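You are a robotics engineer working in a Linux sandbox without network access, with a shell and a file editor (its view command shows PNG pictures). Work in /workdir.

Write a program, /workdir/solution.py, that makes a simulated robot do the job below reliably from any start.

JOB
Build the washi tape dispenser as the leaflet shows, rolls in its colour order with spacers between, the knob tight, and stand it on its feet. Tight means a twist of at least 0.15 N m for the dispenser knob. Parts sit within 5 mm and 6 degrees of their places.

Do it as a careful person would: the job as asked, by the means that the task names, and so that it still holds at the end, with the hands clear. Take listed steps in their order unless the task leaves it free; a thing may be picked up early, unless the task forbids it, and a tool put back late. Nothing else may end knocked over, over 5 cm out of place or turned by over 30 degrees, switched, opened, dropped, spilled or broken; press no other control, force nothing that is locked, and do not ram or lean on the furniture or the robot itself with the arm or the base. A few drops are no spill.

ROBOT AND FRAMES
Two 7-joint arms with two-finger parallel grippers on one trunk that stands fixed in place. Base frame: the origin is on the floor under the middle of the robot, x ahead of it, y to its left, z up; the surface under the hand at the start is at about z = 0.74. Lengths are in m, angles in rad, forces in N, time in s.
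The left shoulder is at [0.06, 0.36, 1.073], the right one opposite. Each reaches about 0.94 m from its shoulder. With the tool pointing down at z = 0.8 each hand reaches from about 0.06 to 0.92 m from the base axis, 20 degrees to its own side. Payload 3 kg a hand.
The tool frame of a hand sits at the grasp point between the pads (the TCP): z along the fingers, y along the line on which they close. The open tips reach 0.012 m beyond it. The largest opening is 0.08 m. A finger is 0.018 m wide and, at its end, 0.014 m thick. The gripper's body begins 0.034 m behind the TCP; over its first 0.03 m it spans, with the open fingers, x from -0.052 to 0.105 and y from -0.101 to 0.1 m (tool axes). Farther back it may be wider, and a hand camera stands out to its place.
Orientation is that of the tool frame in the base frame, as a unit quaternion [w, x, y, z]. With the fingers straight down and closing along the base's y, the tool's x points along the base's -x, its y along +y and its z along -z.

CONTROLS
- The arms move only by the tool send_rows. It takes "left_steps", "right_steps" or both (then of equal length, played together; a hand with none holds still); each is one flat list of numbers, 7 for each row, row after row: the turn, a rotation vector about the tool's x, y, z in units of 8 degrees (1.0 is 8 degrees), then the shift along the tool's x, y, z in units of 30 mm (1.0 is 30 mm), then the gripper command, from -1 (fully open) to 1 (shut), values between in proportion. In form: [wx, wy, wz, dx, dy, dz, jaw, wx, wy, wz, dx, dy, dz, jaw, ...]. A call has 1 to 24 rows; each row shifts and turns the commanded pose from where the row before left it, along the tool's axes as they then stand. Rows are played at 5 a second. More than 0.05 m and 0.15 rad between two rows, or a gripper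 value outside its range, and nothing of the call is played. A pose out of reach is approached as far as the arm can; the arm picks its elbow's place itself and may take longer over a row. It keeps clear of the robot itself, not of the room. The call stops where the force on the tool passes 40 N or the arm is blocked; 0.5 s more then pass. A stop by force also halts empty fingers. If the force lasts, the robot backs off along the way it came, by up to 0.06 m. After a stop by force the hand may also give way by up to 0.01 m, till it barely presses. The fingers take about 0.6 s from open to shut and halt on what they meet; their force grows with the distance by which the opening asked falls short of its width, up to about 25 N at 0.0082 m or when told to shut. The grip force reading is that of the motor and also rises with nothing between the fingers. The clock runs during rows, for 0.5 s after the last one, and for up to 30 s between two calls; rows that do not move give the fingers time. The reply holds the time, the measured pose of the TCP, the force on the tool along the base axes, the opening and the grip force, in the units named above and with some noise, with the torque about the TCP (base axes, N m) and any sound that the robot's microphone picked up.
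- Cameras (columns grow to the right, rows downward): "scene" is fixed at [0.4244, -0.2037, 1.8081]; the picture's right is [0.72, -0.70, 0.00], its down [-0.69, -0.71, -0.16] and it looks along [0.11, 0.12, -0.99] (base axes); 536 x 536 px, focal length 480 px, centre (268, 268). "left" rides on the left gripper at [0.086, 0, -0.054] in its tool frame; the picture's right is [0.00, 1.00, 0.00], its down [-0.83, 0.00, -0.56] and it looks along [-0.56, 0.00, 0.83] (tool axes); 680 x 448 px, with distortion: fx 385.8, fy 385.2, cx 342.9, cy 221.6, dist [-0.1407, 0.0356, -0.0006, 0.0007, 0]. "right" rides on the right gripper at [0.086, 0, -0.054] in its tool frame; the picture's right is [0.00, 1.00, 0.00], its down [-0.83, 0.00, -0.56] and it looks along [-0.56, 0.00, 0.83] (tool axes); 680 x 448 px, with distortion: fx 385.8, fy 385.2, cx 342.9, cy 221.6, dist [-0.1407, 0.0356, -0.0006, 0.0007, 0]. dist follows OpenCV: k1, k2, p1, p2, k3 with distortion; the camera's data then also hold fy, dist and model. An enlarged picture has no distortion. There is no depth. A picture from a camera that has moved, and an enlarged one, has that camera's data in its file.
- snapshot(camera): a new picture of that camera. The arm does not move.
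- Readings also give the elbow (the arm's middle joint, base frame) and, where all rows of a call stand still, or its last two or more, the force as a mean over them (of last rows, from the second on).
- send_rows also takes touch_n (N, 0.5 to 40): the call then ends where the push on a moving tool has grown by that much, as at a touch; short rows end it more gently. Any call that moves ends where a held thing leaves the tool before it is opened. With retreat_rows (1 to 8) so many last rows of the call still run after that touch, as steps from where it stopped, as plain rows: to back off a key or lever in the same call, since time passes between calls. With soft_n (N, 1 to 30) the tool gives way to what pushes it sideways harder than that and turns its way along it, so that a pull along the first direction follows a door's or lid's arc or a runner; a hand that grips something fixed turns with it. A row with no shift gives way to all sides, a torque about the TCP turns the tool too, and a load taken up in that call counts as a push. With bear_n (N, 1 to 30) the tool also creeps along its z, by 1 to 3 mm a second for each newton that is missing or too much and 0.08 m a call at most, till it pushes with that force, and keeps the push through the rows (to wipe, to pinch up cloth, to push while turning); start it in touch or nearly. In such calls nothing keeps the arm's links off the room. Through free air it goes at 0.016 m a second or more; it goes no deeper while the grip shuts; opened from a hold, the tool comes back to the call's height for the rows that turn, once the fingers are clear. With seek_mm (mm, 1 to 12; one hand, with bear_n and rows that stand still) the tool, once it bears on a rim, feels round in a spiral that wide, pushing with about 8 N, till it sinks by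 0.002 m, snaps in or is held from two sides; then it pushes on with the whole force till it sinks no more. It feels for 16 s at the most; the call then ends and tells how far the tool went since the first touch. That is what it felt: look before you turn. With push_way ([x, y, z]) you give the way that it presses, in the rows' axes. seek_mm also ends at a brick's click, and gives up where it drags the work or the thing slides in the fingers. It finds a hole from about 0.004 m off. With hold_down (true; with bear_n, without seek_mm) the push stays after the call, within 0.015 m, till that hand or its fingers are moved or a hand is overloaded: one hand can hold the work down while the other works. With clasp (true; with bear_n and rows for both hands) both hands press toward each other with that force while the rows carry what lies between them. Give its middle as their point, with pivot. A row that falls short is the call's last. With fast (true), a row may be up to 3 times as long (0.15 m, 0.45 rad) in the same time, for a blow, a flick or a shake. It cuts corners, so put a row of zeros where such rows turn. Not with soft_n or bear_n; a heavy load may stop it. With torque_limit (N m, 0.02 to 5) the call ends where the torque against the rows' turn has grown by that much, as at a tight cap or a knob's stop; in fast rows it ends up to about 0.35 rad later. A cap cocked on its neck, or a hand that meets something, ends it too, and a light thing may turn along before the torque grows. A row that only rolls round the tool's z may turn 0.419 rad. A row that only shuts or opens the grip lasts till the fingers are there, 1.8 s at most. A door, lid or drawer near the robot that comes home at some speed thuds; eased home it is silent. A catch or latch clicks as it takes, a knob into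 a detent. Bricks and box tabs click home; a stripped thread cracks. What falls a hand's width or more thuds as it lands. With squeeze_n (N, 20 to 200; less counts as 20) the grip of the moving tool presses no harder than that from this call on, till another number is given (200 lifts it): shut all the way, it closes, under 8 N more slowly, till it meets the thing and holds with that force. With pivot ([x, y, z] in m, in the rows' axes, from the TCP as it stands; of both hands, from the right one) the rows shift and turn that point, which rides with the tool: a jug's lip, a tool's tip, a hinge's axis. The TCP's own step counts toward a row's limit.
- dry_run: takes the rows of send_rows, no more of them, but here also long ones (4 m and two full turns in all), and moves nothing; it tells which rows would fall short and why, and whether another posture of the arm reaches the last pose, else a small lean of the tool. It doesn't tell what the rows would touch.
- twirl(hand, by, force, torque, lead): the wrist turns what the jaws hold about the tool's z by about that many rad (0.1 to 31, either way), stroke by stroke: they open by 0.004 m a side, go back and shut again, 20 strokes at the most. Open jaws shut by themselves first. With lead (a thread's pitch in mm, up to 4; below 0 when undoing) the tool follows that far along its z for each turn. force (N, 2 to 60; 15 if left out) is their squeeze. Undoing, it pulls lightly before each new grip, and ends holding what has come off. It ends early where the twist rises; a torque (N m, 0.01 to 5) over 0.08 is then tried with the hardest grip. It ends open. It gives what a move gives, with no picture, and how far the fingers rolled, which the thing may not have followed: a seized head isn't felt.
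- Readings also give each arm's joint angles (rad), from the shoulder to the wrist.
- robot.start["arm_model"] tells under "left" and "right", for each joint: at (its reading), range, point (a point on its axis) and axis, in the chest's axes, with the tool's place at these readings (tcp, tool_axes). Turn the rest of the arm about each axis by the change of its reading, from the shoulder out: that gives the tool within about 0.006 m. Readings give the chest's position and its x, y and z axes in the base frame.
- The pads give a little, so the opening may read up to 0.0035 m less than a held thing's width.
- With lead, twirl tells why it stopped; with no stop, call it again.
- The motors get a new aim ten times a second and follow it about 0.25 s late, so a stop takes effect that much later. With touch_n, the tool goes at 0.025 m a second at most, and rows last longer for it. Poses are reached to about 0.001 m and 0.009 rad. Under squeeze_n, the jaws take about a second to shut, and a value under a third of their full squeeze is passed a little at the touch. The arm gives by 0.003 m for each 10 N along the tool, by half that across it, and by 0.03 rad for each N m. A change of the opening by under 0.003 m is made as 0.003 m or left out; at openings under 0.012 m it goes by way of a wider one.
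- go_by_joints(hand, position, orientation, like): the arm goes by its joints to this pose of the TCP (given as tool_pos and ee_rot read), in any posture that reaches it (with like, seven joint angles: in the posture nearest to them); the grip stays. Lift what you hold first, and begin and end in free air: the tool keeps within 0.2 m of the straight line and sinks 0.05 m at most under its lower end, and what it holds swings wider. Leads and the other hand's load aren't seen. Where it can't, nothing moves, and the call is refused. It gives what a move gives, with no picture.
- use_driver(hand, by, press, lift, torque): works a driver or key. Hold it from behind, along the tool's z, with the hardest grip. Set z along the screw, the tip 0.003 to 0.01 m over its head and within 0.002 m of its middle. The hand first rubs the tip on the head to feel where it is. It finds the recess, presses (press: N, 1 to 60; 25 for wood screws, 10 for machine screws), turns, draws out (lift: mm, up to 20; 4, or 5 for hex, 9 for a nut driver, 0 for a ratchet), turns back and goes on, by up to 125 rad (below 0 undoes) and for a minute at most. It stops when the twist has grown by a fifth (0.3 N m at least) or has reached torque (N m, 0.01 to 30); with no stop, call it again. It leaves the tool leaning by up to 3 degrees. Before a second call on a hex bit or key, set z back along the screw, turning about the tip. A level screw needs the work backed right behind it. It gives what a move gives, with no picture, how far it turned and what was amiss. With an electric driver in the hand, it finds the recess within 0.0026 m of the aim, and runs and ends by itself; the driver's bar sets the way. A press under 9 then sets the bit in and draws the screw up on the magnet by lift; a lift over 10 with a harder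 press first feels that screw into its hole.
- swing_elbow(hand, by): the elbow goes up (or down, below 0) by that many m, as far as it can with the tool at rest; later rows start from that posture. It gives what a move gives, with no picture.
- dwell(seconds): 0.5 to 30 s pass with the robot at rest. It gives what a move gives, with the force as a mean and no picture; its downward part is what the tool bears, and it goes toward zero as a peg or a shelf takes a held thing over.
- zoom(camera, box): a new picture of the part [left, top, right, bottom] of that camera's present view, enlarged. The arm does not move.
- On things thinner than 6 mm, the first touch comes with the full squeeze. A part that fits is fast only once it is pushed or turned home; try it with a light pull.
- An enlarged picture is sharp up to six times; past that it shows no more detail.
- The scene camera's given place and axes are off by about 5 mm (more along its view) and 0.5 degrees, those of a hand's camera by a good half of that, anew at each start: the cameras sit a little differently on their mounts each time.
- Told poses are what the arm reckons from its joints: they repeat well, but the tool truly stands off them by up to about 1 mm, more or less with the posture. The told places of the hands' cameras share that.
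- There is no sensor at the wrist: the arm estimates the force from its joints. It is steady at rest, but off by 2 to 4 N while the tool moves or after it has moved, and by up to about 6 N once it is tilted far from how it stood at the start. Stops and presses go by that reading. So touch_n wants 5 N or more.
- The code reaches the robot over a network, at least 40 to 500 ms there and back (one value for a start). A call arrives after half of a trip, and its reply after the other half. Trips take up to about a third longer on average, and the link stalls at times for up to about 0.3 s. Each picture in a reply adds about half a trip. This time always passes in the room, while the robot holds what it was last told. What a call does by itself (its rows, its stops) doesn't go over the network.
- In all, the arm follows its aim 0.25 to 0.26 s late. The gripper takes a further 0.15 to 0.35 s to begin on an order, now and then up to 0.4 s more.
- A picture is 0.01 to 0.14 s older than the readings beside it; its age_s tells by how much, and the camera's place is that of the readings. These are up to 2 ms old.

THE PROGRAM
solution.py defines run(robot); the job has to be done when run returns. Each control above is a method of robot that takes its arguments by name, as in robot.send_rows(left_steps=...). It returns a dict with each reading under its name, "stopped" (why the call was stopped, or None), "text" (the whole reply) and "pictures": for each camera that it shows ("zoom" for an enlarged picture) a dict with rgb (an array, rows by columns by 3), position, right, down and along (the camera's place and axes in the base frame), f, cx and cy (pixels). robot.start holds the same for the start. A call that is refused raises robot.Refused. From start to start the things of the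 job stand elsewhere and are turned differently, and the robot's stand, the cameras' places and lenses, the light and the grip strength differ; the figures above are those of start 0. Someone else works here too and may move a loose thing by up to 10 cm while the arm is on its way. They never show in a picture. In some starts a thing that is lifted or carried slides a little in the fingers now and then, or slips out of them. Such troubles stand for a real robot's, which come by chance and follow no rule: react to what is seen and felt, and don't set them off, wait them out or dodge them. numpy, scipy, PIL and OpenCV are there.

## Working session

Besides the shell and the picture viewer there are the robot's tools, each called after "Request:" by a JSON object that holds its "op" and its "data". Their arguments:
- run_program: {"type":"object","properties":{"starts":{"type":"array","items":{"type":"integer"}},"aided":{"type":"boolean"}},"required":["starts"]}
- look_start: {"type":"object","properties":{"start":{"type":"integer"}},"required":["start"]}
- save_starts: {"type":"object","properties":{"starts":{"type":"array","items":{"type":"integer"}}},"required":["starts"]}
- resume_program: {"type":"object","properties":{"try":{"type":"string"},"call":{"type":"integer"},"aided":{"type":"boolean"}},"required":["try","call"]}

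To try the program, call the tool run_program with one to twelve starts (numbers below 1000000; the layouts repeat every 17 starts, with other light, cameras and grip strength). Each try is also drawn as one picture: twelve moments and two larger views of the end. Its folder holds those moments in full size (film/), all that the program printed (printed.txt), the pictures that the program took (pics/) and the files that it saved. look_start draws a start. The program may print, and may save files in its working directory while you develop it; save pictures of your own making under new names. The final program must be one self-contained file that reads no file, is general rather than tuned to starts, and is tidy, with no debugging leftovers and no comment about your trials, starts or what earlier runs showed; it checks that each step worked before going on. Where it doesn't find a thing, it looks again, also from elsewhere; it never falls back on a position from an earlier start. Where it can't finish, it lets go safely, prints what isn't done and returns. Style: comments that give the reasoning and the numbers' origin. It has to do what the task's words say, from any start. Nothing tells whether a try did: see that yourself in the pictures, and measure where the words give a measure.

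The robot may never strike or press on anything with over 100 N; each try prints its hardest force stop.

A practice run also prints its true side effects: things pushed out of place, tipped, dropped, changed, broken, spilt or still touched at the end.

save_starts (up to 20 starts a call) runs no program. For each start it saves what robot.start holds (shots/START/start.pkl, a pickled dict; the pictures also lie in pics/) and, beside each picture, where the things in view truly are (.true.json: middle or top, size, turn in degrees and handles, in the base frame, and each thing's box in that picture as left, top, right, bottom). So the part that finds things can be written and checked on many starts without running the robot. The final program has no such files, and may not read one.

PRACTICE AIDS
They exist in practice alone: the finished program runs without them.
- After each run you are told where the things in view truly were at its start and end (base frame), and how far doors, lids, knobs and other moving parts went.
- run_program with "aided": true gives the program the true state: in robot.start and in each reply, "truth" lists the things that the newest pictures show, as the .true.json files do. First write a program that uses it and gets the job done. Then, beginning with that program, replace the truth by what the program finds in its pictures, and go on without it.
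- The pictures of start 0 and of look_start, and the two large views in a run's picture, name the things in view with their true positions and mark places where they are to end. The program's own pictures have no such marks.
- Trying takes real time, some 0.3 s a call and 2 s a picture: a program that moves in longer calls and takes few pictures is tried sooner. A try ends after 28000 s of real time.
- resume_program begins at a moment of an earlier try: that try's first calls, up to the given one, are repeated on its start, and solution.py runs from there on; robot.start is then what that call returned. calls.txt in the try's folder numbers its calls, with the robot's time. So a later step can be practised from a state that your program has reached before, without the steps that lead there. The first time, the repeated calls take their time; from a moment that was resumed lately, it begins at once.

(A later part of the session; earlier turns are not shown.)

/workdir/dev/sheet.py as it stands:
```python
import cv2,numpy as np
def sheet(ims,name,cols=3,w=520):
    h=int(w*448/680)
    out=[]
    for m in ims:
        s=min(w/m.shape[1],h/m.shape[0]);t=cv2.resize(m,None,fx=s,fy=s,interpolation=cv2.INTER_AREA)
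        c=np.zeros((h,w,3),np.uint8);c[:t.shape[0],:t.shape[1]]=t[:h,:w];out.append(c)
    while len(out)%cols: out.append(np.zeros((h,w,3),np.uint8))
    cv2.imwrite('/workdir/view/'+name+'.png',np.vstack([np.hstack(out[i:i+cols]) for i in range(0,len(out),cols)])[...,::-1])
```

View /workdir/view/pics.png

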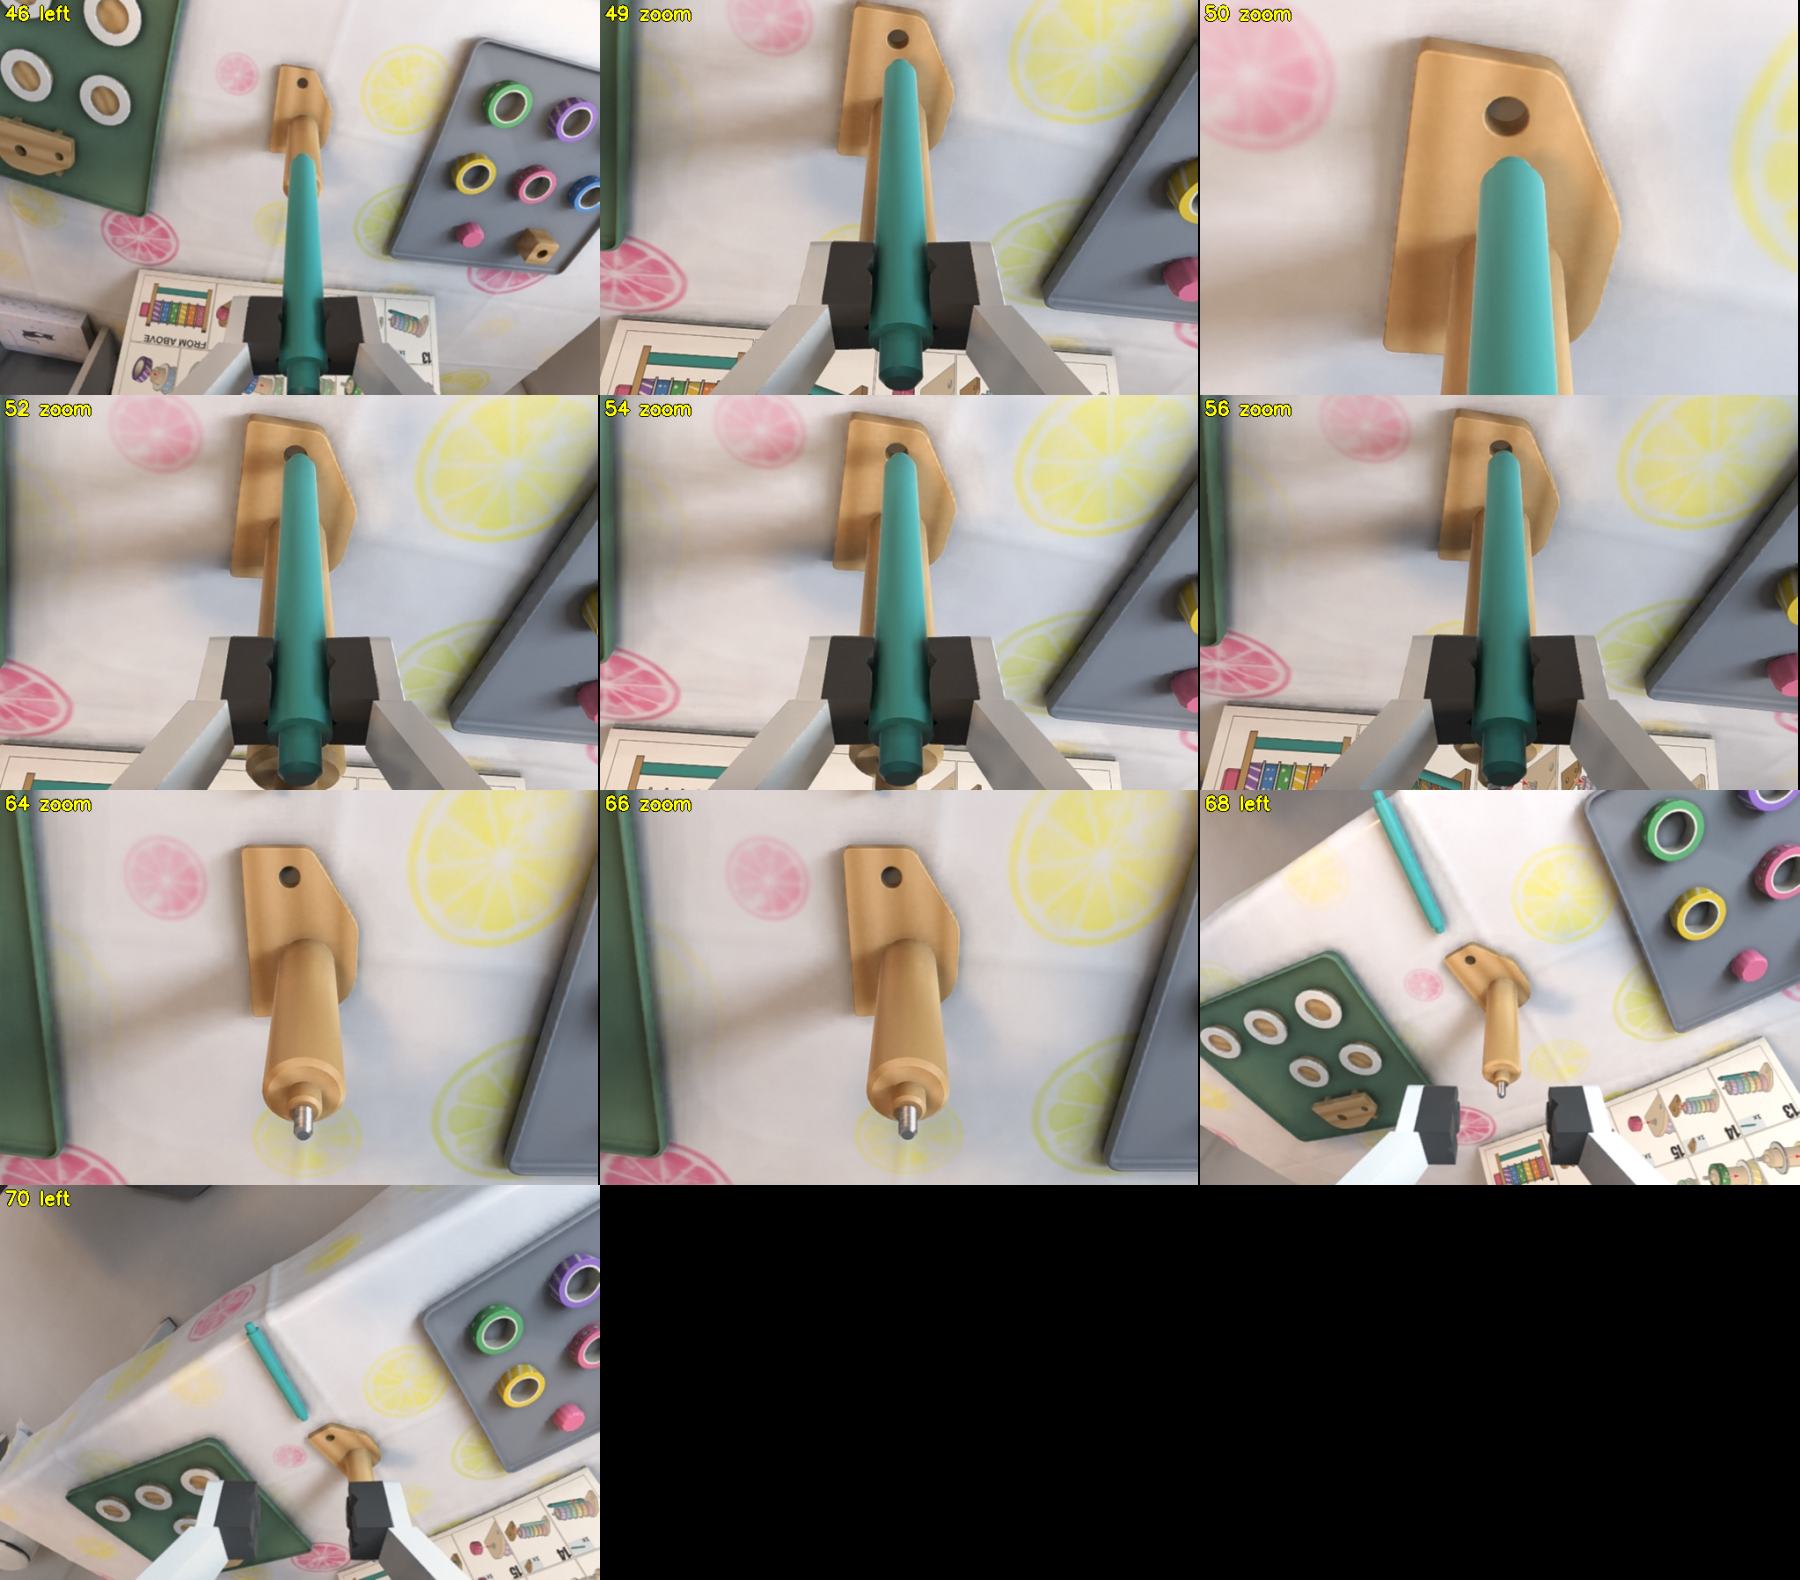

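```bash
cd /workdir && python dev/replay.py 013_start1 measure_held,46-54 && cp view/rep.png view/rep2.png; python dev/replay.py 013_start6 measure_held,close_up,88-94; grep -v "fit find" runs/013_start6/log.txt | cut -c1-200 | sed -n 10,75p
```

```text
6 fits
4 fits
[42 t=77 w=136] plan_grasp rail [687.3 197.4 747.6] yaw 0.0 tilt 0.0 heading -15 (0, 0.029)
      fit fetch q=0.93 c=1.00 moved [-3.2  0.4 -0.3]
[47 t=83 w=147] close left True 0.0124 F 0.1
      fit measure_held q=0.91 c=1.00 moved [ 0.  -0.  -0.5]
[49 t=87 w=158] measure_held [-1.  -0.1  0.1] axis [-0.8  0.1] true tape rail d=[ 1.6 -0.2 -0.9] yaw -83.0 tilt 0
      fit see_axle q=0.95 c=1.00 moved [ 0.2 -0.6 -0.3]
[49 t=87 w=159] see_axle True [ 606.1 -111.8  740. ] yaw -16.5 tilt 0.0 true dispenser axle d=[ 0.6 -0.2  0. ] yaw -106.0 tilt 0
      fit measure_held q=0.89 c=1.00 moved [-1.1  0.2  1. ]
[52 t=94 w=175] measure_held [ 0.6  0.  -0.9] axis [-0.1  0.1] true tape rail d=[-0.  -0.1  0.4] yaw -83.0 tilt 0
      fit close_up q=0.99 c=1.00 moved [ 0.3 -0.1 -0.1]
[53 t=94 w=177] close_up [ 606.4 -111.9  739.9] yaw -16.2 tilt 0.0
      fit measure_held q=0.93 c=1.00 moved [ 0.1 -0.  -0.1]
[55 t=96 w=181] measure_held [ 0.4 -0.  -0.8] axis [-0.3  0.1] true tape rail d=[ 0.2 -0.2 -0.4] yaw -83.0 tilt 0
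[59 t=99 w=188] correct err [ 0.38 -0.95 -0.21]
[60 t=101 w=192] lower left 1.0 F -0.1
      fit is_seated q=0.97 c=0.96 moved [ 1.4 -0.9  0.8]
[63 t=104 w=197] is_seated rail True ======
[64 t=107 w=200] plan_grasp side [ 691.9 -376.5  752.7] yaw -88.5 tilt 0.0 heading -89 (0, 0.07200000000000001)
      fit fetch q=0.98 c=1.00 moved [-1.6  1.8 -1.4]
[69 t=115 w=211] close right True 0.0552 F 1.5
      fit measure_held q=0.86 c=1.00 moved [ 0.7 -0.2 -0.5]
[71 t=118 w=220] measure_held [-0.4 -0.1  0.1] axis [ 0.2 -0.2] true dispenser side d=[ 3.4 -1.  -2. ] yaw -106.0 tilt 0
      fit see_axle q=0.96 c=0.91 moved [ 1.  -0.1 -0.3]
[71 t=118 w=220] see_axle True [ 607.4 -112.   740. ] yaw -16.1 tilt 0.0 true dispenser axle d=[-0.2  0.5  0. ] yaw -106.0 tilt 0
      fit close_up q=0.87 c=0.97 moved [-0.4  0.1 -0.2]
[72 t=118 w=222] close_up [ 607.  -112.   739.8] yaw -16.1 tilt 0.0
      fit close_up q=0.98 c=0.77 moved [ 0.4 -0.2 -0.1]
[73 t=118 w=223] close_up [ 563.5 -107.6  740.9] yaw -16.1 tilt 0.2
      fit measure_held q=0.80 c=1.00 moved [0. 0. 0.]
[75 t=121 w=229] measure_held [-0.4 -0.1  0.1] axis [ 0.3 -0.4] true dispenser side d=[ 2.5 -0.5 -0.5] yaw -106.0 tilt 0
[79 t=125 w=235] correct err [-0.31 -0.17 -0.18]
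[80 t=128 w=241] lower left 0.9 F 1.1
      fit is_seated q=0.98 c=1.00 moved [-0.2 -0.7 -1.7]
[83 t=130 w=246] is_seated side True ======
[84 t=134 w=249] plan_grasp knob [682.3 101.1 744.6] yaw 0.0 tilt 0.0 heading -23 (0, 0.046)
      fit fetch q=0.99 c=1.00 moved [-2.   2.4 -0. ]
[89 t=141 w=261] close left True 0.0293 F 0.3
      fit measure_held q=0.76 c=0.89 moved [ 0.   0.  -0.3]
[91 t=145 w=270] measure_held [-0.4  0.  -0.3] axis [-0.3 -0.1] true dispenser knob d=[-0.6  0.2  0.4] yaw -109.0 tilt 1
      fit see_axle q=0.92 c=0.89 moved [-0.4 -0.8  0.1]
[91 t=145 w=271] see_axle True [ 607.  -112.9  740. ] yaw -15.9 tilt 0.0 true dispenser axle d=[-0.5 -0.4  0. ] yaw -106.0 tilt 0
      fit close_up q=0.97 c=1.00 moved [0.5 0.2 0. ]
[92 t=145 w=273] close_up [ 607.5 -112.7  740. ] yaw -15.9 tilt 0.0
      fit measure_held q=0.74 c=0.94 moved [ 0.1 -0.   0. ]
      fit measure_held q=0.32 c=0.91 moved [-1.2  1.2  0.5]
fit the knob: the part cannot be made out in the fingers
[98 t=156 w=295] plan_grasp knob [680.3 103.6 744.6] yaw 0.0 tilt 0.0 heading -22 (0, 0.046)
      fit fetch q=0.99 c=1.00 moved [ 1.2  0.2 -0. ]
[103 t=162 w=305] close left True 0.0293 F 1.2
      fit measure_held q=0.78 c=0.94 moved [-0.1  0.2 -0.3]
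[105 t=166 w=315] measure_held [0.4 0.  0.1] axis [-0.4 -0.5] true dispenser knob d=[-0.8 -0.1  0.1] yaw -110.0 tilt 0
      fit see_axle q=0.93 c=0.92 moved [-0.3  0.   0.1]
[105 t=166 w=315] see_axle True [ 606.8 -112.9  740. ] yaw -15.9 tilt 0.0 true dispenser axle d=[-0.8 -0.3  0. ] yaw -106.0 tilt 0
      fit close_up q=0.97 c=1.00 moved [0.4 0.1 0. ]
[106 t=166 w=317] close_up [ 607.2 -112.8  740. ] yaw -15.9 tilt 0.0
      fit measure_held q=0.95 c=0.94 moved [ 0.1 -0.   0. ]
[108 t=168 w=322] measure_held [0.4 0.1 0.1] axis [-0.1 -0.4] true dispenser knob d=[-0.8 -0.   0.2] yaw -110.0 tilt 0
[109 t=169 w=324] correct err [0.14 0.01 0.15]
[110 t=171 w=328] lower left 1.3 F 2.2
      fit is_seated q=0.95 c=0.94 moved [-0.2  0.1  1.1]
[113 t=174 w=334] is_seated knob True ======
      fit see_axle q=0.94 c=0.89 moved [ 0.8 -0.7 -0.1]
[115 t=175 w=337] see_axle True [ 607.5 -113.6  740. ] yaw -16.5 tilt 0.0 true dispenser axle d=[-0.  -0.9  0. ] yaw -106.0 tilt 0
[119 t=182 w=346] close left True 0.0288 F -1.2
[123 t=190 w=370] stroke (14, 0.41, 13, 0.22) False q7 -2.899
[125 t=195 w=376] close left True 0.0294 F -0.4
```

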